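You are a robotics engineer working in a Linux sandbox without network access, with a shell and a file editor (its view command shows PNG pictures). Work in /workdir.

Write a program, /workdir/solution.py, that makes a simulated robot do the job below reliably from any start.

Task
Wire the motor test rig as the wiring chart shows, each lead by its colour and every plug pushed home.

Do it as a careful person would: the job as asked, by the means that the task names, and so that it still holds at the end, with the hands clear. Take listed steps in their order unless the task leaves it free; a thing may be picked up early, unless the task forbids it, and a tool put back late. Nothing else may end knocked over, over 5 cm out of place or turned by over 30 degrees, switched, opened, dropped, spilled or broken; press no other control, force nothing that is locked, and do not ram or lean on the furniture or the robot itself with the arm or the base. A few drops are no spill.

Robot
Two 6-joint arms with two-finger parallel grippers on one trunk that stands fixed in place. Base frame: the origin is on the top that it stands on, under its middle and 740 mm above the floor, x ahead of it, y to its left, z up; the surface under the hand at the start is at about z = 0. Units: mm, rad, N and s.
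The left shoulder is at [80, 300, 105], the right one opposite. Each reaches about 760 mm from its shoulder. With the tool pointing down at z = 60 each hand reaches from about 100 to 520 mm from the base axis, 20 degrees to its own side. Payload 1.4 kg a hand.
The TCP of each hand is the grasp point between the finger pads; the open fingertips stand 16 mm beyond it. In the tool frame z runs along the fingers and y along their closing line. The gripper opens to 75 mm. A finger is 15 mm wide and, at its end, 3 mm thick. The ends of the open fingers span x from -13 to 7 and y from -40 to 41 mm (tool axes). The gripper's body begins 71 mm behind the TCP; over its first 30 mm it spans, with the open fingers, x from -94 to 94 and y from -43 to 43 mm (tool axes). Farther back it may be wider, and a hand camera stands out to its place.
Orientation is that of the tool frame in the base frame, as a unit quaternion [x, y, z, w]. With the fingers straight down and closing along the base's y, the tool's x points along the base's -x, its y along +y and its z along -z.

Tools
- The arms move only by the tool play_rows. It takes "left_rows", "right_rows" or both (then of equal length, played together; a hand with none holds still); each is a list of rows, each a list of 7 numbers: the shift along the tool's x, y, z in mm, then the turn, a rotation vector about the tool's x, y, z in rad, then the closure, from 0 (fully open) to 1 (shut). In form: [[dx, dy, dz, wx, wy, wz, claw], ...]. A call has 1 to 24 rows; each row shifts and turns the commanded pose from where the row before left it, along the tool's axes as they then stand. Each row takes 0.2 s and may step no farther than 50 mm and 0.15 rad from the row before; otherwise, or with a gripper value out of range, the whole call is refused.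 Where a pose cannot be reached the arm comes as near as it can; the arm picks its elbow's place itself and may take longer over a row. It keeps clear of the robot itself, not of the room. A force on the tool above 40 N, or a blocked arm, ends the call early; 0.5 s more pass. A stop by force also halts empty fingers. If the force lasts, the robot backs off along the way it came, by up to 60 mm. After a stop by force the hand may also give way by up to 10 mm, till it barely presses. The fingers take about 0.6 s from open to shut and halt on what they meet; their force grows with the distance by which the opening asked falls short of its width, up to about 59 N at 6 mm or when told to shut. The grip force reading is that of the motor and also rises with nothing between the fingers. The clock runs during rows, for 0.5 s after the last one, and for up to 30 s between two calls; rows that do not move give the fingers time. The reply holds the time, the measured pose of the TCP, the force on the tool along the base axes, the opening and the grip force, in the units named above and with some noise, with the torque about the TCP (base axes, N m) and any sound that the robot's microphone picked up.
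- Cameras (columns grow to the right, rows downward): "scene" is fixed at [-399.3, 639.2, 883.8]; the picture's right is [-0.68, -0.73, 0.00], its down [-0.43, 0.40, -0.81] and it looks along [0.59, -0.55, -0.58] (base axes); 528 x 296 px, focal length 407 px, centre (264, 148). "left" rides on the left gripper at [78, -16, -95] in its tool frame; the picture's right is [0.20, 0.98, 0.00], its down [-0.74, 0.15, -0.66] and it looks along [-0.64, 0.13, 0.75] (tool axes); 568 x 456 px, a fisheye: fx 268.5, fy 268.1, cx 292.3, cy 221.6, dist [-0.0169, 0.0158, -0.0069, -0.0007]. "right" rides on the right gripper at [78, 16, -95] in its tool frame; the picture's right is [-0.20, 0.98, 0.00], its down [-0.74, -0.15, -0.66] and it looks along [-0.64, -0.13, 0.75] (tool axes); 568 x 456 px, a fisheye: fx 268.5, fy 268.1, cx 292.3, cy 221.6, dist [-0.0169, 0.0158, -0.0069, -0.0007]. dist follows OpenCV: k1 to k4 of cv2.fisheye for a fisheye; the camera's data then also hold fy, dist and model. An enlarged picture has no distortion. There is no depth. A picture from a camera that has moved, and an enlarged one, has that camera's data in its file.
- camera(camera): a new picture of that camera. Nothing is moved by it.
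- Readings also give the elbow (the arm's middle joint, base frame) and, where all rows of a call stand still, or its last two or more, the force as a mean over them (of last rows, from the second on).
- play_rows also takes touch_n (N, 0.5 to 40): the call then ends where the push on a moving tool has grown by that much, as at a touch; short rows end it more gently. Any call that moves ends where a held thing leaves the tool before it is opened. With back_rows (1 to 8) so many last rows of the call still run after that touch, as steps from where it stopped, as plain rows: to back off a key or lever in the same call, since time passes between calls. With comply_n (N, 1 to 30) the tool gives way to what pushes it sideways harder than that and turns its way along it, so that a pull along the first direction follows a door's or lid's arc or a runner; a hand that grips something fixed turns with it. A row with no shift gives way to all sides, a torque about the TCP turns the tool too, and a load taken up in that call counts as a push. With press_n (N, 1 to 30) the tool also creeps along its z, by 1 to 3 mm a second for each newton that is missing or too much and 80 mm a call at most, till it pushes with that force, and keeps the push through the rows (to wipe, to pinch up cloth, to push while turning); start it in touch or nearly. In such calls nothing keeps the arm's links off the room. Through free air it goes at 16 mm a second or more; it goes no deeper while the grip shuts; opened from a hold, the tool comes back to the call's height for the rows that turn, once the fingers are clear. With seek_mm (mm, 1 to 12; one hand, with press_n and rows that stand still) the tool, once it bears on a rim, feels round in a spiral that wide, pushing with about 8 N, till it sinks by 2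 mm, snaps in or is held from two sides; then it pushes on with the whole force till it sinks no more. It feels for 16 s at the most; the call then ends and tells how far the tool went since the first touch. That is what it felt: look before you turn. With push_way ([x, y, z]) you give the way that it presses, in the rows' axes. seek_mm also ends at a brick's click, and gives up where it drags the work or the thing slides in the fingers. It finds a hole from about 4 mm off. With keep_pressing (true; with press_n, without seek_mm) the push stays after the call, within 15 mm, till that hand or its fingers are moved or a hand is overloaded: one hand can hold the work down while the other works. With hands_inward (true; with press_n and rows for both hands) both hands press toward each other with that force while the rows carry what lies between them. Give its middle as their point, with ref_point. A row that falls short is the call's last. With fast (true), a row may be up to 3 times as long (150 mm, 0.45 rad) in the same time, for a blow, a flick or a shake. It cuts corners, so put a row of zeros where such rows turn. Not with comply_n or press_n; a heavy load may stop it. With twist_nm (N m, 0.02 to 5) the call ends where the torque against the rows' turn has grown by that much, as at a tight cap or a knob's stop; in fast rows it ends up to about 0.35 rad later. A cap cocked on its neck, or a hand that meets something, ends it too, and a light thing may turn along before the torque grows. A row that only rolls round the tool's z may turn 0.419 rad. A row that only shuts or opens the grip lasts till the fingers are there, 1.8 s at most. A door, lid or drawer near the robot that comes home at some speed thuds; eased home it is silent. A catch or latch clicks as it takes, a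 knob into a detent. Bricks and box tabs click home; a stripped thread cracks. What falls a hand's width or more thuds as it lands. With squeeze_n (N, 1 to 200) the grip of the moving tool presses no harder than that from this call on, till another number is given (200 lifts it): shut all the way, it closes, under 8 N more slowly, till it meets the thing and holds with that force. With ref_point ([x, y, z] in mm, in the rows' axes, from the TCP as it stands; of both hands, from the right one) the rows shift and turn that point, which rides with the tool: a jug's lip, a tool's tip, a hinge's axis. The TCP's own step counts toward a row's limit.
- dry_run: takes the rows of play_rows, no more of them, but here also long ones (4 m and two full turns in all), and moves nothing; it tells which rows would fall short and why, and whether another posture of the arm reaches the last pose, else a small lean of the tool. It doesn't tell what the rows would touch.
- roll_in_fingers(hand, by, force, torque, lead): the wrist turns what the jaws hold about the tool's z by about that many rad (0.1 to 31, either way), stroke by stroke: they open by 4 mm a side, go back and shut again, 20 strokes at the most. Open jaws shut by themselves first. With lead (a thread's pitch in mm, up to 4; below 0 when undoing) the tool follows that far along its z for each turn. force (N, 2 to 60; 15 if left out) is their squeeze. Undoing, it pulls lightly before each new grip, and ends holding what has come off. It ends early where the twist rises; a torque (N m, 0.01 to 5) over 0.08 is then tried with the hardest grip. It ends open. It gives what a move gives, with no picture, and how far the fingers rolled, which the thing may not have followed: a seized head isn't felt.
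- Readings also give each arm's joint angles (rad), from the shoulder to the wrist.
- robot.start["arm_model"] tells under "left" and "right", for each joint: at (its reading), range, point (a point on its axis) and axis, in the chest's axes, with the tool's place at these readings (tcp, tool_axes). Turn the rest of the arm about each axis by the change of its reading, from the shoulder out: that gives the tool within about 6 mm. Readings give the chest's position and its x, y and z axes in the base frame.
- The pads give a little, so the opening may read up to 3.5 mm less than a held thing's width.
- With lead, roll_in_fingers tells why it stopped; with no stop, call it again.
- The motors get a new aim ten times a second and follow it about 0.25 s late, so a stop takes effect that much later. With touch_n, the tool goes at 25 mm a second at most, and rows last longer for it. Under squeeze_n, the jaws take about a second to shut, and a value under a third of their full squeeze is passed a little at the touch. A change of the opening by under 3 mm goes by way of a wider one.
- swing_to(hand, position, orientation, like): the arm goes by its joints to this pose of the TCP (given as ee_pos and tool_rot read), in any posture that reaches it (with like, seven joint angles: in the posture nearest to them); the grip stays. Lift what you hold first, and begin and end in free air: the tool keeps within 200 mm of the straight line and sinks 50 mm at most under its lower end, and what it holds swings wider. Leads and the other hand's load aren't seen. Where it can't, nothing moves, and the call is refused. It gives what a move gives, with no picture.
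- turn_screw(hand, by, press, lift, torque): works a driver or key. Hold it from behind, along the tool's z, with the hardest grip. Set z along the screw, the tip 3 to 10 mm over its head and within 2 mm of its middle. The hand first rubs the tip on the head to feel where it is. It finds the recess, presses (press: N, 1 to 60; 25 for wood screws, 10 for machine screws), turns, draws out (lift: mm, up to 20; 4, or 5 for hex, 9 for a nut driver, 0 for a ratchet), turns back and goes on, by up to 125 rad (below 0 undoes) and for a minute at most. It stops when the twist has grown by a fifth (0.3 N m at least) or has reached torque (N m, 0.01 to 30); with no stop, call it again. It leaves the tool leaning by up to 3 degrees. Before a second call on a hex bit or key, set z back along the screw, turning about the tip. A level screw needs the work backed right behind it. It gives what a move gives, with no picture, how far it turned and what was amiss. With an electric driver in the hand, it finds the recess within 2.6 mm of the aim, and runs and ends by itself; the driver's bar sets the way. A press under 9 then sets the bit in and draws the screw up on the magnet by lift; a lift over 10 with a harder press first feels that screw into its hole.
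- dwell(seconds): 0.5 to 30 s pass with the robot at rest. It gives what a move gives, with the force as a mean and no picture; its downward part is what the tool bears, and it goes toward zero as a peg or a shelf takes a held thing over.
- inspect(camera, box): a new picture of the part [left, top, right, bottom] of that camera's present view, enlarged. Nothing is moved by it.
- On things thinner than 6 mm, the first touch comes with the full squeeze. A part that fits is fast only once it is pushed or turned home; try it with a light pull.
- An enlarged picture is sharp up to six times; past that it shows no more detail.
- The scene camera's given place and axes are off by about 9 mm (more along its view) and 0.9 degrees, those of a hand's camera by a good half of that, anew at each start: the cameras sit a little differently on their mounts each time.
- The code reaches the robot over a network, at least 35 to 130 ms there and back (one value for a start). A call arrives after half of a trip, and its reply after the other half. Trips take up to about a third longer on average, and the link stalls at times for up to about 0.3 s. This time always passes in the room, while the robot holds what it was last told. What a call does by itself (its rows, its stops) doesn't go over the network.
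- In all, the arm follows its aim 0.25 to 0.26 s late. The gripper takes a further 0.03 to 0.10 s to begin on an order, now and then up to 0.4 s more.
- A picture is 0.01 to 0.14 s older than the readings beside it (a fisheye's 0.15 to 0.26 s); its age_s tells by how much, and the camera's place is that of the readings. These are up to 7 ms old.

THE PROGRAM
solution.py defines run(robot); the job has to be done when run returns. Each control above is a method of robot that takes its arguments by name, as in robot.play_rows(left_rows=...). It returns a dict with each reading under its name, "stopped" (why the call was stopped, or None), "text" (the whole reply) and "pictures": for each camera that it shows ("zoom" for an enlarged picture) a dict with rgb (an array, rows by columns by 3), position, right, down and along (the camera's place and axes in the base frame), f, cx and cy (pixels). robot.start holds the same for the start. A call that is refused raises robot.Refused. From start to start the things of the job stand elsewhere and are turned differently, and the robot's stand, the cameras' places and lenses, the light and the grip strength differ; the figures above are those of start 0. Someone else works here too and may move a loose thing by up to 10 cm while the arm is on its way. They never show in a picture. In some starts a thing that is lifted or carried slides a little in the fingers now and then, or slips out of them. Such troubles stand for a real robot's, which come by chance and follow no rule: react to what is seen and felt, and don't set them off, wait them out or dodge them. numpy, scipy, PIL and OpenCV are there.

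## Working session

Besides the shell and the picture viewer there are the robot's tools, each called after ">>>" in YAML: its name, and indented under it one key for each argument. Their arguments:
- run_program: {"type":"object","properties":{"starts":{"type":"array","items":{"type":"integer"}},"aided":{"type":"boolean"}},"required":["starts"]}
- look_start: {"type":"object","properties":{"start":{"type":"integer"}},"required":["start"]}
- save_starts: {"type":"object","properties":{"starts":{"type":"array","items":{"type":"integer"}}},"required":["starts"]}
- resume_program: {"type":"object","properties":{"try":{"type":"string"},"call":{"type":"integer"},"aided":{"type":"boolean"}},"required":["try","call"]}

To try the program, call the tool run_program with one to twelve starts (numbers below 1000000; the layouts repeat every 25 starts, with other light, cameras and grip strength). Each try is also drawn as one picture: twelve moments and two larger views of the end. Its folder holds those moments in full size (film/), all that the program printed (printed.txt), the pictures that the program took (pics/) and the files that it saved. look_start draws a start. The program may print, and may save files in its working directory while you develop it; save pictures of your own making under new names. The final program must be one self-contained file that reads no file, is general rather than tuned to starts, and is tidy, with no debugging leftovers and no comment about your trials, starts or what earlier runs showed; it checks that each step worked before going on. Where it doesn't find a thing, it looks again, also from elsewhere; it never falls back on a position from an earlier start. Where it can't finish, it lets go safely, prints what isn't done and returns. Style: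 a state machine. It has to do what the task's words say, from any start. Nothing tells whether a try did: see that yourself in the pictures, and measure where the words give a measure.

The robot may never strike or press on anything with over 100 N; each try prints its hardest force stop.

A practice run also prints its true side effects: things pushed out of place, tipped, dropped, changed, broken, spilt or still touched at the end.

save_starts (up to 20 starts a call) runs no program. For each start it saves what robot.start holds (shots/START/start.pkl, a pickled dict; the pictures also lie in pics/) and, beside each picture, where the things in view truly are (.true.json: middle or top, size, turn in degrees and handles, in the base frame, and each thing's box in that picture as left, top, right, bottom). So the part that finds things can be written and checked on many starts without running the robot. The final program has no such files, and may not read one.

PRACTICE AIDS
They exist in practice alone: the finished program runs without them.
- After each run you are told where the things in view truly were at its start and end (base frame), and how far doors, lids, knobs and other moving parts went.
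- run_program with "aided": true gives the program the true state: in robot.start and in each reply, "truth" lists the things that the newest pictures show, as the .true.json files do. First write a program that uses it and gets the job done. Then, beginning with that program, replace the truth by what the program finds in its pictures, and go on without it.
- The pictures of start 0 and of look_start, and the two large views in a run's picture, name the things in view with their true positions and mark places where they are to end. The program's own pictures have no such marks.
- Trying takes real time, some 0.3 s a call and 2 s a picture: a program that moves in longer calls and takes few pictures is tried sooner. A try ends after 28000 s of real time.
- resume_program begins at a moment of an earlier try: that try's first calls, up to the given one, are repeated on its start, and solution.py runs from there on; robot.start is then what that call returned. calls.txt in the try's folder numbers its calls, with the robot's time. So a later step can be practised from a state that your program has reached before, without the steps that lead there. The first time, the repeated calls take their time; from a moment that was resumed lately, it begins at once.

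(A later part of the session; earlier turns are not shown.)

```bash
cd /workdir && wc -l src/*.py && cat src/a_geom.py src/b_rig.py
```

```text
  211 src/a_geom.py
  181 src/b_rig.py
  299 src/c_plug.py
  101 src/d_model.py
  174 src/e_arm.py
  200 src/f_plan.py
  532 src/g_job.py
 1698 total
"""Wires the motor test rig: every lead by its colour, every plug pushed home.

All work is done in the rig's own frame (origin on the table under the supply's + jack, x into the
front faces, y to the left, z up).  Each hand camera finds that frame from the jacks, and a Kalman
filter learns from those pictures how the arm's readings differ from where the hand truly is.
"""
import collections
import copy
import functools

import cv2
import numpy as np
from scipy.spatial import cKDTree
from scipy.spatial.transform import Rotation

HANDS = ("left", "right")
X, Y, Z = np.eye(3)


# ---------------------------------------------------------------- geometry

def turn(v):
    """Rotation matrix of a rotation vector."""
    return cv2.Rodrigues(np.asarray(v, float).reshape(3, 1))[0]


def turn_vector(R):
    return Rotation.from_matrix(R).as_rotvec()


def unit(v):
    v = np.asarray(v, float)
    return v / np.maximum(np.linalg.norm(v, axis=-1, keepdims=True), 1e-9)


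def wrap(angle):
    return (angle + np.pi) % (2 * np.pi) - np.pi


class Pose:
    """A rigid placement: axes R (as columns) and origin p."""

    def __init__(self, p=(0, 0, 0), R=None):
        self.p = np.array(p, float)
        self.R = np.eye(3) if R is None else R

    def __mul__(self, other):
        return Pose(self.p + self.R @ other.p, self.R @ other.R)

    def __call__(self, points):
        return np.asarray(points, float) @ self.R.T + self.p

    def inv(self):
        return Pose(-self.p @ self.R, self.R.T)

    def shifted(self, shift):
        return Pose(self.p + shift, self.R)

    def nudged(self, d):
        """Shifted by d[:3] and turned about its own origin by d[3:], both in the outer axes."""
        return Pose(self.p + d[:3], turn(d[3:]) @ self.R)

    def minus(self, other):
        """The nudge that takes other to this pose."""
        return np.r_[self.p - other.p, turn_vector(self.R @ other.R.T)]

    @property
    def heading(self):
        return np.arctan2(self.R[1, 0], self.R[0, 0])

    @property
    def slope(self):
        return np.arcsin(np.clip(self.R[2, 0], -1, 1))


def pointing(p, direction):
    """A pose with its x along direction and its y level."""
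    along = unit(direction)
    across = unit(np.cross(Z, along))
    return Pose(p, np.transpose([along, across, np.cross(along, across)]))


def hand_pose(p, yaw=0.0, pitch=25.0):
    """Tool pose with the fingers down, leaning forward by pitch and heading along yaw (degrees)."""
    return Pose(p, turn(np.radians(yaw) * Z) @ turn(np.radians(180 - pitch) * Y))


def filled(corners, count=7):
    """Points on all the lines between the corners of a convex part."""
    first, second = np.triu_indices(len(corners), 1)
    return np.linspace(corners[first], corners[second], count).reshape(-1, 3)


def jacobian(f, steps):
    """f(0) and its derivative, by differences."""
    at_zero = f(np.zeros(len(steps)))
    return at_zero, np.array([(f(d) - at_zero) / d.sum() for d in np.diag(steps)]).T


POSE_STEPS = [0.05] * 3 + [2e-4] * 3


class Chain:
    """Kinematics of one arm, in the base frame."""

    def __init__(self, model, chest):
        self.joints = [i for i, (low, high) in enumerate(model["range"]) if high > low]
        self.home = np.array(model["at"], float)[self.joints]
        self.limits = np.array(model["range"], float)[self.joints]
        self.limits[2, 0] = 0.6  # the elbow stays well short of straight
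        self.points = np.array(model["point"], float)[self.joints] + chest
        self.axes = unit(np.array(model["axis"], float)[self.joints])
        self.tool = Pose(np.add(model["tcp"], chest), Rotation.from_matrix(np.transpose(model["tool_axes"])).as_matrix())

    def forward(self, q):
        """The tool's pose and its Jacobian."""
        link, axes, points = Pose(), [], []
        for axis, point, angle in zip(self.axes, self.points, q - self.home):
            axes.append(link.R @ axis)
            points.append(link(point))
            R = turn(axis * angle)
            link = link * Pose(point - R @ point, R)
        tool = link * self.tool
        return tool, np.hstack([np.cross(axes, tool.p - np.array(points)), axes]).T

    def inverse(self, goal, q=None, margin=0.0):
        """Joint angles for a pose, and how far they miss it."""
        q = self.home if q is None else q
        scale = np.array([1, 1, 1, 200, 200, 200.0])
        for _ in range(60):
            tool, J = self.forward(q)
            miss = goal.minus(tool) * scale
            if np.linalg.norm(miss) < 0.02:
                break
            J = J * scale[:, None]
            step = np.linalg.solve(J.T @ J + 25 * np.eye(len(q)), J.T @ miss)
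            step *= min(1, 0.3 / max(np.abs(step).max(), 1e-9))
            before, q = q, np.clip(q + step, self.limits[:, 0] + margin, self.limits[:, 1] - margin)
            if (q != before + step).any() and np.abs(q - before).max() < 0.003:
                break
        return q, np.linalg.norm(miss)


# ---------------------------------------------------------------- pictures

def sample(image, pixels):
    pixels = np.atleast_2d(pixels).astype(np.float32)
    grid = pixels if pixels.ndim == 3 else pixels[:, None]
    values = cv2.remap(image, grid[..., 0], grid[..., 1], cv2.INTER_LINEAR, borderMode=cv2.BORDER_CONSTANT)
    return values if pixels.ndim == 3 else values[:, 0]


class View:
    """A picture with its lens."""

    def __init__(self, picture):
        self.image = cv2.GaussianBlur(np.asarray(picture["rgb"], np.float32), (0, 0), 0.7)
        self.focal = np.array([picture["f"], picture.get("fy", picture["f"])], float)
        self.centre = np.array([picture["cx"], picture["cy"]], float) - 0.5
        self.dist = picture.get("dist")
        axes = np.transpose([picture["right"], picture["down"], picture["along"]])
        self.as_read = Pose(picture["position"], Rotation.from_matrix(axes).as_matrix())
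        rows, columns = np.indices(self.image.shape[:2])
        clear = np.pad(np.ones(np.subtract(rows.shape, 4), bool), 2)
        if self.dist is not None:
            clear &= np.hypot(columns - self.centre[0], rows - self.centre[1]) < 1.04 * self.focal[0]
        self.clear = clear.astype(np.float32)
        self.camera = None  # its pose in the rig frame
        self.masks = self.covered = None  # 1 where each lead's colour shows, and where any does or nothing can be seen

    def pixel(self, points):
        """Where points given in the camera's axes show."""
        points = np.asarray(points, float)
        if self.dist is None:
            return points[..., :2] / np.maximum(points[..., 2:], 1e-3) * self.focal + self.centre
        r = np.maximum(np.linalg.norm(points[..., :2], axis=-1), 1e-9)
        angle = np.arctan2(r, points[..., 2])
        bent = angle * np.polyval([*self.dist[::-1], 1], angle ** 2)
        return points[..., :2] * (bent / r)[..., None] * self.focal + self.centre

    def shows(self, points):
        return (points[..., 2] > 15) & (sample(self.clear, self.pixel(points)) > 0.99)

    def index(self, points):
        """Rows and columns of points of the rig frame.  Those outside the picture fall on its border, which is not clear."""
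        pixels = np.rint(self.pixel(self.camera.inv()(points))).astype(int)
        return pixels[..., 1].clip(0, len(self.clear) - 1), pixels[..., 0].clip(0, self.clear.shape[1] - 1)

    def hidden(self, colour):
        """1 where something would hide this lead."""
        return self.covered - self.masks[colour]

    def without(self, parts, margin):
        """The same picture with these convex parts (camera axes) and a margin in mm around them left out."""
        hidden = np.zeros(self.clear.shape, np.uint8)
        for part in parts:
            points = filled(part)
            if (points[:, 2] > 5).any():
                pixels = np.clip(self.pixel(points[points[:, 2] > 5]), -5000, 5000)
                cv2.fillConvexPoly(hidden, cv2.convexHull(pixels.round().astype(np.int32)), 1)
        view = copy.copy(self)
        view.clear = self.clear * (cv2.distanceTransform(1 - hidden, cv2.DIST_L2, 3) > margin * self.focal[0] / 120)
        return view

    def across(self, points, normals, tangents):
        """For points on edges: their pixels, the edges' normals in the picture, and pixels per mm along those."""
        pixels = self.pixel(points)
        along = unit(self.pixel(points + 0.2 * tangents) - pixels)
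        normal = np.c_[-along[:, 1], along[:, 0]]
        scale = ((self.pixel(points + 0.2 * normals) - pixels) * normal).sum(1) / 0.2
        return pixels, normal * np.sign(scale)[:, None], np.abs(scale)


# ---------------------------------------------------------------- the rig

JACK_HEIGHT = 46.0
JACKS = {  # distance to the right of the first jack, kind, paint of its box
    "supply +": (0, "red", "black"), "supply -": (40, "black", "black"),
    "tester OUT": (127.5, "slot", "blue"), "controller IN": (218, "slot", "grey"),
    "controller +": (266, "red", "grey"), "controller -": (306, "black", "grey"),
    "controller A": (372, "gold", "grey"), "controller B": (412, "gold", "grey"),
    "controller C": (452, "gold", "grey"),
    "motor 1": (570, "gold", "green"), "motor 2": (610, "gold", "green"), "motor 3": (650, "gold", "green"),
}
BOXES = [(-34, 76, 92.5, "black"), (90.5, 165, 82.5, "blue"), (190, 480, 82.5, "grey"), (540, 680, 82.5, "green")]
BOARD_ENDS = (-46, 693)
TRAY_EDGE = 84.0
PAINT = {name: np.array(rgb, float) for name, rgb in dict(
    red=(150, 42, 28), black=(48, 45, 45), gold=(180, 145, 70), slot=(190, 185, 178), blue=(45, 68, 135),
    grey=(128, 126, 130), green=(40, 90, 55), hole=(40, 36, 30), board=(85, 58, 38), wood=(140, 108, 72)).items()}


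def jack_point(name):
    return np.array([0, -JACKS[name][0], JACK_HEIGHT])


def rig_edges():
    """Points on the edges of the rig's front: place, normal, tangent, paint inside and outside, room, doubt."""
    edges = []

    def add(y, z, ny, nz, inside, outside, room, doubt=0.1, x=0):
        edges.append((x, y, z, 0, ny, nz, 0, -nz, ny, *PAINT[inside], *PAINT[outside], room, doubt))

    def oblong(y, z, half_y, half_z, inside, outside, room, count):
        upright = max(1, round(count * half_z / half_y))
        for side in (-1, 1):
            for t in (np.arange(count) + 0.5) / count * 1.5 - 0.75:
                add(y + t * half_y, z + side * half_z, 0, side, inside, outside, room)
            for t in (np.arange(upright) + 0.5) / upright * 1.5 - 0.75:
                add(y + side * half_y, z + t * half_z, side, 0, inside, outside, room)

    for s, kind, box in JACKS.values():
        if kind == "slot":
            oblong(-s, JACK_HEIGHT, 10.1, 10.1, "slot", box, 2.5, 7)
            oblong(-s, JACK_HEIGHT, 4.85, 1.9, "hole", "slot", 1.8, 4)
        elif kind != box:
            for a in np.arange(28) * np.pi / 14:
                add(-s + 9.05 * np.cos(a), JACK_HEIGHT + 9.05 * np.sin(a), np.cos(a), np.sin(a), kind, box, 2.5)
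        if kind == "black":
            oblong(-s + 0.35, JACK_HEIGHT + 23.2, 3.85, 1.85, "slot", box, 1.8, 4)
    for first, last, _, paint in BOXES:
        for s in np.arange(first + 5, last - 4, 7.0):
            add(-s, 13.5, 0, -1, paint, "board", 2.5, 0.35, x=-0.55)
    for s in np.arange(BOARD_ENDS[0] + 6, BOARD_ENDS[1] - 3, 9.0):
        add(-s, 0.4, 0, -1, "board", "wood", 4, 0.45, x=2.4)
    return np.array(edges)


RIG_EDGES = rig_edges()


def match_rig_edges(view, camera, reach):
    """Looks up to reach mm to either side of each edge point for its change of paint."""
    edges = RIG_EDGES[view.shows(camera.inv()(RIG_EDGES[:, :3]))]
    if not len(edges):
        return None
    pixels, normal, scale = view.across(camera.inv()(edges[:, :3]), edges[:, 3:6] @ camera.R, edges[:, 6:9] @ camera.R)
    inside, outside, room = edges[:, 9:12], edges[:, 12:15], edges[:, 15]
    side = np.clip(0.6 * room * scale, 1.3, 4.0)[:, None]
    span = np.clip(reach * scale, 1.5, 40)
    steps = np.linspace(-1, 1, int(np.clip(4 * np.percentile(span, 80), 9, 61)) | 1)
    offsets = span[:, None] * steps

    def read(image, extra):
        return sample(image, pixels[:, None] + (offsets + extra)[..., None] * normal[:, None])

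    wanted = np.log(inside + 10) - np.log(outside + 10)
    seen = np.log(read(view.image, -side) + 10) - np.log(read(view.image, side) + 10)
    strength = np.linalg.norm(seen, axis=2) / np.linalg.norm(wanted, axis=1)[:, None]
    alike = ((unit(seen) * unit(wanted)[:, None]).sum(2) > 0.8) & (strength > 0.3) & (strength < 2.2)
    alike &= np.minimum(read(view.clear, -side), read(view.clear, side)) > 0.99
    slope = ((read(view.image, -0.8) - read(view.image, 0.8)) * unit(inside - outside)[:, None]).sum(2)
    peak = np.pad((slope[:, 1:-1] >= slope[:, :-2]) & (slope[:, 1:-1] > slope[:, 2:]), ((0, 0), (1, 1)))
    score = np.where(peak & alike, slope * (1 - 0.5 * steps ** 2), 0)
    row, best = np.arange(len(edges)), np.clip(score.argmax(1), 1, len(steps) - 2)
    before, at, after = (slope[row, best + k] for k in (-1, 0, 1))
    between = np.clip(0.5 * (before - after) / np.minimum(before - 2 * at + after, -1e-6), -0.5, 0.5)
    found = pixels + (offsets[row, best] + between * span * (steps[1] - steps[0]))[:, None] * normal
    good = (score.max(1) > 2) & (scale * room > 0.9)
    return (view, edges[good], found[good], normal[good], scale[good]) if good.any() else None


def fit_rig(views, guess, spread, reaches):
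    """The camera's pose in the rig frame: its nudge from the guess, the pictures' weight, and the jack points that fit."""
    nudge, prior = np.zeros(6), np.linalg.inv(spread)
    for reach in reaches:
        matches = [m for m in (match_rig_edges(view, guess.nudged(nudge), reach) for view in views) if m]
        if not matches:
            return nudge, np.zeros((6, 6)), 0
        doubt = np.concatenate([m[1][:, 16] for m in matches])
        scale = np.concatenate([m[4] for m in matches])
        sigma = np.hypot(0.3, doubt * scale)

        def misses(d):
            into_camera = guess.nudged(nudge + d).inv()
            return np.concatenate([((view.pixel(into_camera(edges[:, :3])) - found) * normal).sum(1)
                                   for view, edges, found, normal, _ in matches])

        miss, J = jacobian(misses, POSE_STEPS)
        step = np.zeros(6)
        for slack in np.geomspace(reach, reach / 6, 8):
            trust = 1 / (1 + (miss + J @ step) ** 2 / ((1.5 * sigma) ** 2 + (0.5 * slack * scale) ** 2)) ** 2
            weights = trust / (2 * sigma) ** 2
            weight = J.T @ (weights[:, None] * J)
            step = np.linalg.solve(weight + prior, -J.T @ (weights * miss) - prior @ nudge)
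        nudge = nudge + step
    return nudge, weight, int(((np.abs(miss + J @ step) < 2 * sigma) & (doubt < 0.2)).sum())


def spot_jacks(view, distance):
    """Rays (camera axes) and scores of what looks like each kind of jack on an upright plane ahead."""
    camera = view.as_read
    ys, zs = camera.p[1] + np.arange(480, -480, -1.0), np.arange(150, -50, -1.0)
    plane = np.stack(np.broadcast_arrays(distance, ys[None], zs[:, None]), -1)
    front = np.log(sample(view.image, view.pixel(camera.inv()(plane))) + 20)
    spots = {}
    for kind, box in {(kind, box) for _, kind, box in JACKS.values() if kind != box}:
        score = 0
        for size in (0.85, 1, 1.18):
            v, u = np.abs(np.mgrid[-15:16, -15:16]) / size
            pattern = np.tile(PAINT[box], (31, 31, 1))
            pattern[np.maximum(u, v) < 10 if kind == "slot" else np.hypot(u, v) < 9] = PAINT[kind]
            hole = (u < 4.8) & (v < 1.9) if kind == "slot" else np.hypot(u, v) < 2.2
            pattern[hole] = PAINT["grey" if kind == "black" else "hole"]
            pattern = np.log(cv2.GaussianBlur(pattern.astype(np.float32), (0, 0), 1.1) + 20)
            score = np.maximum(score, cv2.matchTemplate(front, pattern, cv2.TM_CCOEFF_NORMED))
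        rows, columns = np.nonzero((score > 0.6) & (score == cv2.dilate(score, np.ones((15, 15)))))
        best = np.argsort(-score[rows, columns])[:6]
        rows, columns = rows[best], columns[best]
        spots[kind, box] = list(zip(unit(camera.inv()(plane[rows + 15, columns + 15])), score[rows, columns]))
    return spots


def search_rig(view):
    """The camera's pose in the rig frame with nothing known beforehand, or None."""
    read, best_score, best = view.as_read, 0, None
    for distance in (450.0, 530.0, 380.0):
        spots = spot_jacks(view, distance)
        pairs = [(number, jack_point(name), *spot) for number, (name, (_, kind, box)) in enumerate(JACKS.items())
                 for spot in spots.get((kind, box), [])]
        if len(pairs) < 4:
            continue
        numbers, points, rays, scores = map(np.array, zip(*pairs))
        flat = rays @ read.R.T
        flat /= np.hypot(flat[:, 0], flat[:, 2])[:, None]
        prior = np.diag(1 / np.array([40, 400, 8, 0.07, 0.07, 0.07]) ** 2)
        for i, j in np.ndindex(len(pairs), len(pairs)):
            apart = points[i, 1] - points[j, 1]
            if not 30 < apart < 270 or flat[i, 1] <= flat[j, 1]:
                continue
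            a, b = flat[[i, j]] * apart / (flat[i, 1] - flat[j, 1])
            if abs(read.p[0] + a[0] - distance) > 70 or abs(read.p[2] + a[2] - JACK_HEIGHT) > 50 \
                    or abs(a[2] - b[2]) > 0.15 * apart + 2:
                continue
            guess, nudge, chosen = Pose([-a[0], points[i, 1] - a[1], read.p[2]], read.R), np.zeros(6), [i, j]

            def misses(d):
                return (unit(guess.nudged(nudge + d).inv()(points)) - rays) / 0.004

            for limit in (10, 6, 4, 2.5):
                miss, J = jacobian(lambda d: misses(d)[chosen].ravel(), POSE_STEPS)
                nudge = nudge - np.linalg.solve(J.T @ J + prior, J.T @ miss + prior @ nudge)
                off = np.linalg.norm(misses(0), axis=1)
                chosen = [min(np.flatnonzero(numbers == n), key=off.__getitem__) for n in set(numbers[off < limit])]
                if len(chosen) < 2:
                    break
            score = scores[chosen].sum() - 0.05 * nudge @ prior @ nudge
            if len(chosen) >= 4 and score > best_score:
                best_score, best = score, guess.nudged(nudge)
        if best:
            return best
    return None
```

```bash
cd /workdir && cat src/e_arm.py src/f_plan.py
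```

```text
# ---------------------------------------------------------------- one arm

FULL_OPENING = 75.0
SLOW = 12  # mm a row: a stop by force then comes well under 100 N
FINGER = [np.array(part, float) for part in (  # convex parts of the finger on +y, when shut, in the tool frame
    [(7, 0, 16), (7, 3.4, 16), (-1, 0, 14.5), (-1, 3, 14.5), (-9, 0, 7), (-22, 0, -9), (-22, 6, -9), (7, 0, -9), (7, 8, -9)],
    [(-22, 0, -9), (-22, 6, -9), (7, 0, -9), (7, 8, -9), (8, 25.5, -54), (8, 25.5, -75), (8, 0, -75), (-65, 0, -75), (-50, 25, -75)])]
FINGERTIP = np.array([6, 1.7, 16])
PALM = np.array([(x, y, z) for x in (0, -90) for y in (-62, 62) for z in (-70, -135)], float)
CAMERA_HOUSING = np.array([(x, y, z) for x in (40, 94) for y in (-40, 40) for z in (-75, -125)], float)
STIFFNESS = np.array([300, 330, 330, 11, 11, 11]) * 1000.0  # of the joints, N mm per rad


def hand_parts(opening):
    return [(part + opening / 2 * Y) * (1, side, 1) for part in FINGER for side in (-1, 1)] + [PALM]


class Arm:
    """Moves one hand in the rig frame and takes its pictures."""

    def __init__(self, robot, hand):
        self.robot, self.hand, self.reply = robot, hand, robot.start
        self.side = 1 if hand == "left" else -1
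        chain = Chain(robot.start["arm_model"][hand], np.array(robot.start["chest position"], float))
        self.model = HandModel(chain, self.read.inv() * View(robot.start["pictures"][hand]).as_read)
        self.aim = self.read  # what would be read if nothing held the hand back
        self.closure = 0.0
        self.table = None  # the bare table's tint in this hand's pictures
        self.clicked = False  # whether a click was heard since this was last reset

    def reading(self, name):
        return self.reply[f"{self.hand}_{name}"]

    @property
    def read(self):
        return Pose(self.reading("ee_pos"), Rotation.from_quat(self.reading("tool_rot")).as_matrix())

    @property
    def q(self):
        return np.array(self.reading("joint angles"), float)[self.model.chain.joints]

    @property
    def width(self):
        return self.reading("gripper_width")

    @property
    def tool(self):
        return self.model.tool(self.read, self.q)

    def reaches(self, *goals, margin=0.04):
        return all(self.model.reading_for(goal, margin=margin)[2] < 1 for goal in goals)

    def at_ease(self, pose):
        """The pose, leaning forward as far as the arm needs to reach it well.  None if it is too far."""
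        leaning = (pose * Pose(R=turn(-np.radians(lean) * Y)) for lean in range(0, 40, 6))
        return next((pose for pose in leaning if self.reaches(pose, margin=0.1)), None)

    def steer(self, *aims, step=35, rest=1):
        """Takes the aim through these poses of the base frame.  Tells whether it got there without a stop."""
        rows = []
        for aim in aims:
            way = aim.minus(self.aim)
            count = max(1, int(np.ceil(max(np.linalg.norm(way[:3]) / step, np.linalg.norm(way[3:]) / 0.13))))
            for _ in range(count):
                rows.append(np.r_[way[:3] @ self.aim.R, way[3:] @ self.aim.R] / count)
                self.aim = self.aim.nudged(way / count)
        rows = [[float(v) for v in (*row, self.closure)] for row in rows + [np.zeros(6)] * rest]
        for first in range(0, len(rows), 24):
            self.reply = self.robot.play_rows(**{f"{self.hand}_rows": rows[first:first + 24]})
            self.clicked |= any(line.startswith("heard") and ("snap" in line or "click" in line)
                                for line in self.reply["text"].splitlines())
            if self.reply["stopped"] or "out of reach" in self.reply["text"]:  # either moves the command to the hand
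                self.aim = self.read
                return False
        return True

    def move(self, *goals, **pace):
        """Goes through these tool poses in straight lines.  If the arm has to dodge on the way, it makes for the last anew."""
        aims = [self.model.reading_for(goal, self.q)[0] for goal in goals]
        return self.steer(*aims, **pace) or not self.reply["stopped"] and self.steer(aims[-1], **pace)

    def hover(self, pose):
        """Goes to a place to look from."""
        return self.move(self.at_ease(pose) or pose)

    def trailing(self):
        """How far the hand is from its aim, as a share of what friction and sag explain."""
        lag = self.read.minus(self.aim)
        return max(np.linalg.norm(lag[:3]) / 10, np.linalg.norm(lag[3:]) / 0.06)

    def correct(self, *goals, step=SLOW):
        """Goes to tool poses nearby, making up for how far the hand trails its aim."""
        self.aim = self.aim.nudged(self.read.minus(self.aim) / max(1, self.trailing()))
        return self.steer(*(self.model.reading_for(goal, self.q)[0] for goal in goals), step=step)

    def bear(self, goal, force, point, step=4):
        """Aims so that the soft joints, with the tool at goal, exert this force at this point."""
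        reading, q, _ = self.model.reading_for(goal, self.q)
        into_base = reading.R @ goal.R.T
        pose, J = self.model.chain.forward(q)
        torques = J.T @ np.r_[into_base @ force, into_base @ np.cross(point - goal.p, force)]
        return self.steer(self.model.chain.forward(q + torques / STIFFNESS)[0] * pose.inv() * reading, step=step)

    def open_to(self, opening):
        """Sets the opening for the moves that follow."""
        self.closure = float(np.clip(1 - opening / FULL_OPENING, 0, 1))

    def grip(self, opening):
        self.open_to(opening)
        return self.steer(rest=3)

    def find_fingertips(self, views):
        """Learns the camera's seat from the open fingertips, seen against different places of the table."""
        view = views[0]
        grey = np.max([v.image.mean(2) / np.median(v.image.mean(2)[v.clear > 0]) for v in views], 0)
        down, found = hand_pose([0, 0, 0], 0, 30).R.T @ -Z, []
        tips = [(FINGERTIP + self.width / 2 * Y) * (1, side, 1) for side in (-1, 1)]
        for tip in tips:
            guess, lower = view.pixel(self.model.seat().inv()([tip, tip + down]))
            along, per_mm = unit(lower - guess), np.linalg.norm(lower - guess)
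            a, b = np.mgrid[-30:16:0.1, -22:22:0.1] * per_mm
            pixels = guess + a[..., None] * along + b[..., None] * (-along[1], along[0])
            patch = sample(grey.astype(np.float32), pixels)
            dark, light = np.percentile(patch[:200], 10), np.percentile(patch[200:], 60)
            labels = cv2.connectedComponents((patch < 0.55 * dark + 0.45 * light).astype(np.uint8))[1]
            if light < 1.5 * dark or not labels[:40].any():
                return False
            finger = labels == np.bincount(labels[:40].ravel())[1:].argmax() + 1
            last = np.flatnonzero(finger.any(1)).max()
            columns = np.flatnonzero(finger[max(0, last - 12)])
            if last > len(finger) - 5 or not 15 < np.ptp(columns) < 70:
                return False
            found.append(pixels[last, int(round(columns.mean()))])

        def misses(d):
            return (view.pixel(self.model.seat(d).inv()(tips)) - found).ravel()

        miss, J = jacobian(misses, self.model.STEPS)
        if miss @ np.linalg.solve(J @ self.model.spread @ J.T + np.eye(4), miss) > 25:
            return False
        self.model.learn(misses, np.eye(4) / 0.5 ** 2)
        return True

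    def enlarge(self, wide, point, size):
        """An enlarged picture of so many mm around a point in the camera's axes."""
        half = min(size / 2 * wide.focal[0] / np.linalg.norm(point), 200)
        rows, columns = wide.clear.shape
        u, v = np.clip(wide.pixel(point), half + 1, (columns - half - 1, rows - half - 1))
        box = [int(round(value)) for value in (u - half, v - half, u + half, v + half)]
        return View(self.robot.inspect(camera=self.hand, box=box)["pictures"]["zoom"])

    def look(self, point=None, size=70, plugs=(), afresh=False):
        """A wide picture and, with a point of the rig frame, an enlarged one.  They tell the hand where it is.

        plugs are the convex parts (rig frame) of what stands before the jacks.
        """
        into_camera, seat = (self.tool * self.model.seat()).inv(), self.model.seat().inv()
        hand = [seat(part) for part in hand_parts(self.width)]
        views = [View(self.robot.camera(camera=self.hand)["pictures"][self.hand]).without(hand, 2.0)]
        if point is not None:
            views.append(self.enlarge(views[0], into_camera(point), size).without(hand, 0.5))
        covers = [into_camera(part) for part in plugs]
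        fitting = self.model.follow([view.without(covers, 1.5) for view in views], self.q, afresh)
        tool = self.model.tool(views[0].as_read * self.model.nominal_seat.inv(), self.q)
        for view in views:
            view.camera, view.fitting = tool * self.model.seat(), fitting
        tint = table_tint(views[0])
        self.table = self.table if tint is None else tint
        if self.table is not None:
            for view in views:
                find_colours(view, self.table)
        return views


# ---------------------------------------------------------------- planning

WIRING = {  # the chart: each lead's left and right jack
    "red": ("supply +", "controller +"), "black": ("supply -", "controller -"),
    "orange": ("tester OUT", "controller IN"), "yellow": ("controller A", "motor 1"),
    "blue": ("controller B", "motor 3"), "green": ("controller C", "motor 2"),
}
LEAD_OF = {jack: colour for colour, jacks in WIRING.items() for jack in jacks}
FAR_APART = [(a, b) for a in ("black", "red", "orange") for b in ("blue", "green", "yellow")]  # too far to stay linked
CABLE_LENGTH = dict.fromkeys(WIRING, 430.0) | {"orange": 310.0}
OPENING = 19.0
RIG_BLOCKS = [((0, -last, 0), (120, -first, top)) for first, last, top, _ in BOXES] + [
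    ((0, -BOARD_ENDS[1], 0), (130, -BOARD_ENDS[0], 13)),  # board
    ((15, -480, 0), (120, -90, 102)),  # knob and cooling fins
    ((8, -645, 0), (110, -575, 135)),  # motor
    ((110, -700, 0), (200, 50, 400)),  # chart
    ((-200, TRAY_EDGE + 4, 0), (0, 300, 30))]  # tray
HAND_POINTS = np.vstack([filled(part) for part in hand_parts(OPENING) + [CAMERA_HOUSING]])
STANCES = [(abs(pitch - 33) / 10 + abs(wrap(np.radians(2 * yaw))) * 3 + 4 * (abs(yaw) > 90), pitch, yaw)
           for pitch in (33, 39, 22, 6) for yaw in (0, -15, 15, -30, 30, 180)]

Grasp = collections.namedtuple("Grasp", "cost tool on_body to_plug_in")
Crossing = collections.namedtuple("Crossing", "index top sign")


class Plug:
    """A loose plug: its pose, the scene that showed it, and its cable as far as that could be followed."""

    def __init__(self, colour, pose, scene):
        self.colour, self.shape, self.pose, self.scene = colour, shape_of(colour), pose, scene
        self.line = scene.trace(colour, pose, CABLE_LENGTH[colour] / 2)

    @property
    def middle(self):
        return self.pose(-20 * X)


def seated_pose(jack, roll=0.0):
    return Pose(jack_point(jack), turn(np.radians(roll) * X))


def staged_pose(jack, roll):
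    """Where a plug is held to be looked at against the bare table."""
    return Pose(jack_point(jack) + (-115, 0, 22), turn(np.radians(20) * Y) @ turn(np.radians(roll) * X))


def grip_at(handle, pitch, yaw):
    """The tool's pose with the fingertips just under this place of a lead."""
    hand = hand_pose([0, 0, 0], np.degrees(handle.heading) + yaw, pitch)
    return hand.shifted((*handle.p[:2], max(0.8, handle.p[2] - 4.7)) - hand.R @ (FINGERTIP * (1, 0, 1)))


def between_fingers(held):
    """Where a plug (tool frame) comes to lie as the fingers shut on it."""
    along, across = unit(held.R[:, 0] * (1, 0, 1)), np.sign(held.R[1, 1]) * Y
    return Pose(held.p * (1, 0, 1), np.transpose([along, across, np.cross(along, across)]))


def slips(held):
    """The ways that a plug may have slid and turned in the fingers, as nudges, and how unlikely each is."""
    grip = held.inv()(FINGERTIP * (1, 0, 1) - 4 * Z)
    along, up, angle = np.mgrid[-3:4:3, -4:4.1:0.25, -0.56:0.57:0.0175].reshape(3, -1)
    turns = np.outer(angle, Y)
    shifts = grip - Rotation.from_rotvec(turns).apply(grip) + np.outer(along, X) + np.outer(up, Z)
    return np.c_[shifts, turns], 0.02 * np.linalg.norm([along / 2, up, angle / 0.07], axis=0)


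def clearance(tool, seated):
    """The least distance from the hand to the rig and to the plugs in these jacks."""
    blocks = RIG_BLOCKS + [(jack_point(jack) - (46, 5, 6), jack_point(jack) + (0, 5, 6)) for jack in seated]
    low, high = np.array(blocks).transpose(1, 0, 2)
    points = tool(HAND_POINTS)[:, None]
    return np.linalg.norm(np.maximum(0, np.maximum(low - points, points - high)), axis=2).min()


def surroundings(plug, scene, seated):
    """Points of all the leads but this plug and the start of its cable."""
    own = np.vstack([plug.pose(np.outer(np.arange(-36, 15, 3), X)), plug.line[:12]])
    own = cKDTree(own * (1, 1, 0.6))
    clouds = [cloud[own.query(cloud * (1, 1, 0.6))[0] > 12] if colour in (plug.colour, "black") else cloud
              for colour, cloud in scene.clouds.items()]
    stubs = [jack_point(jack) - np.outer(np.arange(0, 60, 1.0), X) for jack in seated]
    return np.vstack(clouds + stubs)


def hindrance(tool, half, scene, others):
    """How much other leads are in the way of the fingers as they shut on something of this half width."""
    tip, across = tool(FINGERTIP * (1, 0, 1)), tool.R[:, 1]
    a, b, up = np.meshgrid(np.arange(-4, 9, 2.0), np.arange(half + 2.5, OPENING / 2 + 3, 1.0), (1.5, 6))
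    offsets = a[..., None] * np.cross(across, Z) + up[..., None] * Z
    low = sum(scene.taken(tip + offsets + side * b[..., None] * across).max(-1).mean() for side in (-1, 1))
    x, y, z = tool.inv()(others).T
    within = (x < 10) & (x > np.interp(-z, (-16, -7, 9, 75), (-3, -11, -24, -67))) & (np.abs(y) < OPENING / 2 + 2) & (z > -45)
    on_top = within & (z < 16) & (others[:, 2] > tip[2] + 8) & (others[:, 2] < tip[2] + 18) & (np.abs(y) < half)
    return 40 * low + min(6, 0.5 * on_top.sum()) + min(2.5, 0.05 * (within & (others[:, 2] >= tip[2] + 18)).sum())


def way_past(tool, others):
    """The sidestep with which the shut fingertips come down past the cables that hang over a grip."""
    tip = tool(FINGERTIP * (1, 0, 1) - 3 * X)
    over = others[others[:, 2] > tip[2] + 15]
    steps = [a * np.cross(tool.R[:, 1], Z) + b * tool.R[:, 1] for a in (0, -9, 9) for b in (0, -7, 7, -13, 13)]
    return min(steps, key=lambda step: 0.02 * np.linalg.norm(step) + np.exp(-((over - tip - step)[:, :2] ** 2).sum(1) / 30).sum())


def way_out(plug, tool, others):
    """How far to draw a gripped plug back, along the table, before nothing lies over its front."""
    x, y, z = plug.pose.inv()(others).T
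    over = x[(np.abs(y) < 8) & (z > 6) & (x > (plug.pose.inv() * tool)(FINGERTIP)[0]) & (x < plug.shape.pin + 2)]
    return plug.shape.pin + 6 - np.sort(over)[2] if len(over) > 5 else 0


def way_in(arm, held, jack, seated, room=3.0):
    """How far to roll a plug held like this so that the arm can push it home, or None if it cannot."""
    for roll in (0,) if LEAD_OF[jack] == "orange" else (0, 12, 22, 32):
        home = seated_pose(jack, -arm.side * roll) * held.inv()
        if clearance(home, set(seated) - {jack}) > room and arm.reaches(home, home.shifted(-30 * X), margin=0.07):
            return -arm.side * roll
    return None


def way_to_grasp(arm, plug, jack, seated, scene):
    """This arm's best grasp on a plug or, failing that, on its cable.  jack is where it is to go at once, if anywhere."""
    shape, others, best = plug.shape, surroundings(plug, scene, seated), None
    handles = [(0.25 * (back - 6), plug.pose * Pose((back - shape.body) * X), shape.half) for back in (6, 9, 13, 17, 21)]
    handles += [(7 + 0.2 * k, pointing(plug.line[k], plug.line[k - 1] - plug.line[k + 1]), 2.2)
                for k in range(1, min(10, len(plug.line) - 1), 2)]

    @functools.cache
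    def in_reach(pitch, yaw, on_body):
        tool = grip_at(handles[0 if on_body else -1][1], pitch, yaw)
        return arm.reaches(tool, tool.shifted(50 * Z))

    for cost, handle, half, pitch, yaw in sorted(((a + b, handle, half, pitch, yaw) for a, handle, half in handles
                                                  for b, pitch, yaw in STANCES), key=lambda option: option[0]):
        if best and cost >= best.cost:
            break
        tool, on_body = grip_at(handle, pitch, yaw), half == shape.half
        cost += hindrance(tool, half, scene, others)
        if best and cost >= best.cost or not in_reach(pitch, yaw, on_body) \
                or min(clearance(tool.shifted(up * Z), seated) for up in (0, 15, 30, 45)) < 2:
            continue
        roll = way_in(arm, between_fingers(tool.inv() * plug.pose), jack, seated, 6) if jack and on_body and abs(yaw) < 90 else None
        cost += 5 * bool(jack) if roll is None else abs(roll) / 20
        if not best or cost < best.cost:
            best = Grasp(cost, tool, on_body, roll is not None)
    return best


def blocks(jack, point):
    """Whether a plug gripped at this point would be out of the fingers' reach once the jack is taken."""
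    return abs(point[1] - jack_point(jack)[1]) < 24 and point[0] > -105


def cable_between(first, second, length):
    """Roughly where the cable between two plugs will lie."""
    t = np.linspace(0, 1, 40)[:, None]
    for bow in np.arange(0, 300, 15.0):
        a, b, c, d = first(-36 * X), first(-(36 + bow) * X), second(-(36 + bow) * X), second(-36 * X)
        curve = (1 - t) ** 3 * a + 3 * t * (1 - t) * ((1 - t) * b + t * c) + t ** 3 * d
        if np.linalg.norm(np.diff(curve, axis=0), axis=1).sum() > length:
            break
    return curve[:, :2]


def crossings(first, second):
    """Where two lines cross, seen from above: the index on each, and the sign with the first one on top."""
    a, b = first[:-1, None, :2], second[None, :-1, :2]
    u, v = first[1:, None, :2] - a, second[None, 1:, :2] - b

    def cross(p, q):
        return p[..., 0] * q[..., 1] - p[..., 1] * q[..., 0]

    area = cross(u, v) + 1e-9
    s, t = cross(b - a, v) / area, cross(b - a, u) / area
    return [(i, j, int(np.sign(area[i, j]))) for i, j in np.argwhere((s >= 0) & (s < 1) & (t >= 0) & (t < 1))]


def weave(views, colours, lines):
    """The crossings of two leads, each with the lead that the pictures show on top."""
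    found = []
    for i, j, sign in crossings(*lines):
        covered = []
        for line, k, other in ((lines[0], i, colours[1]), (lines[1], j, colours[0])):
            points = np.linspace(line[max(0, k - 1)], line[min(len(line) - 1, k + 2)], 25)
            covered.append(sum(view.masks[other][view.index(points)].sum() for view in views))
        top = int(covered[0] > covered[1])
        found.append(Crossing(dict(zip(colours, (i, j))), colours[top], -sign if top else sign))
    return found


def windings(crossed, colours):
    """For each of two leads, the sum of the signs of the crossings where it is on top.

    A lead that is wired first winds no more round the other than the other lay over it, so the two
    come apart if either sum is nil.
    """
    return [sum(crossing.sign for crossing in crossed if crossing.top == colour) for colour in colours]
```

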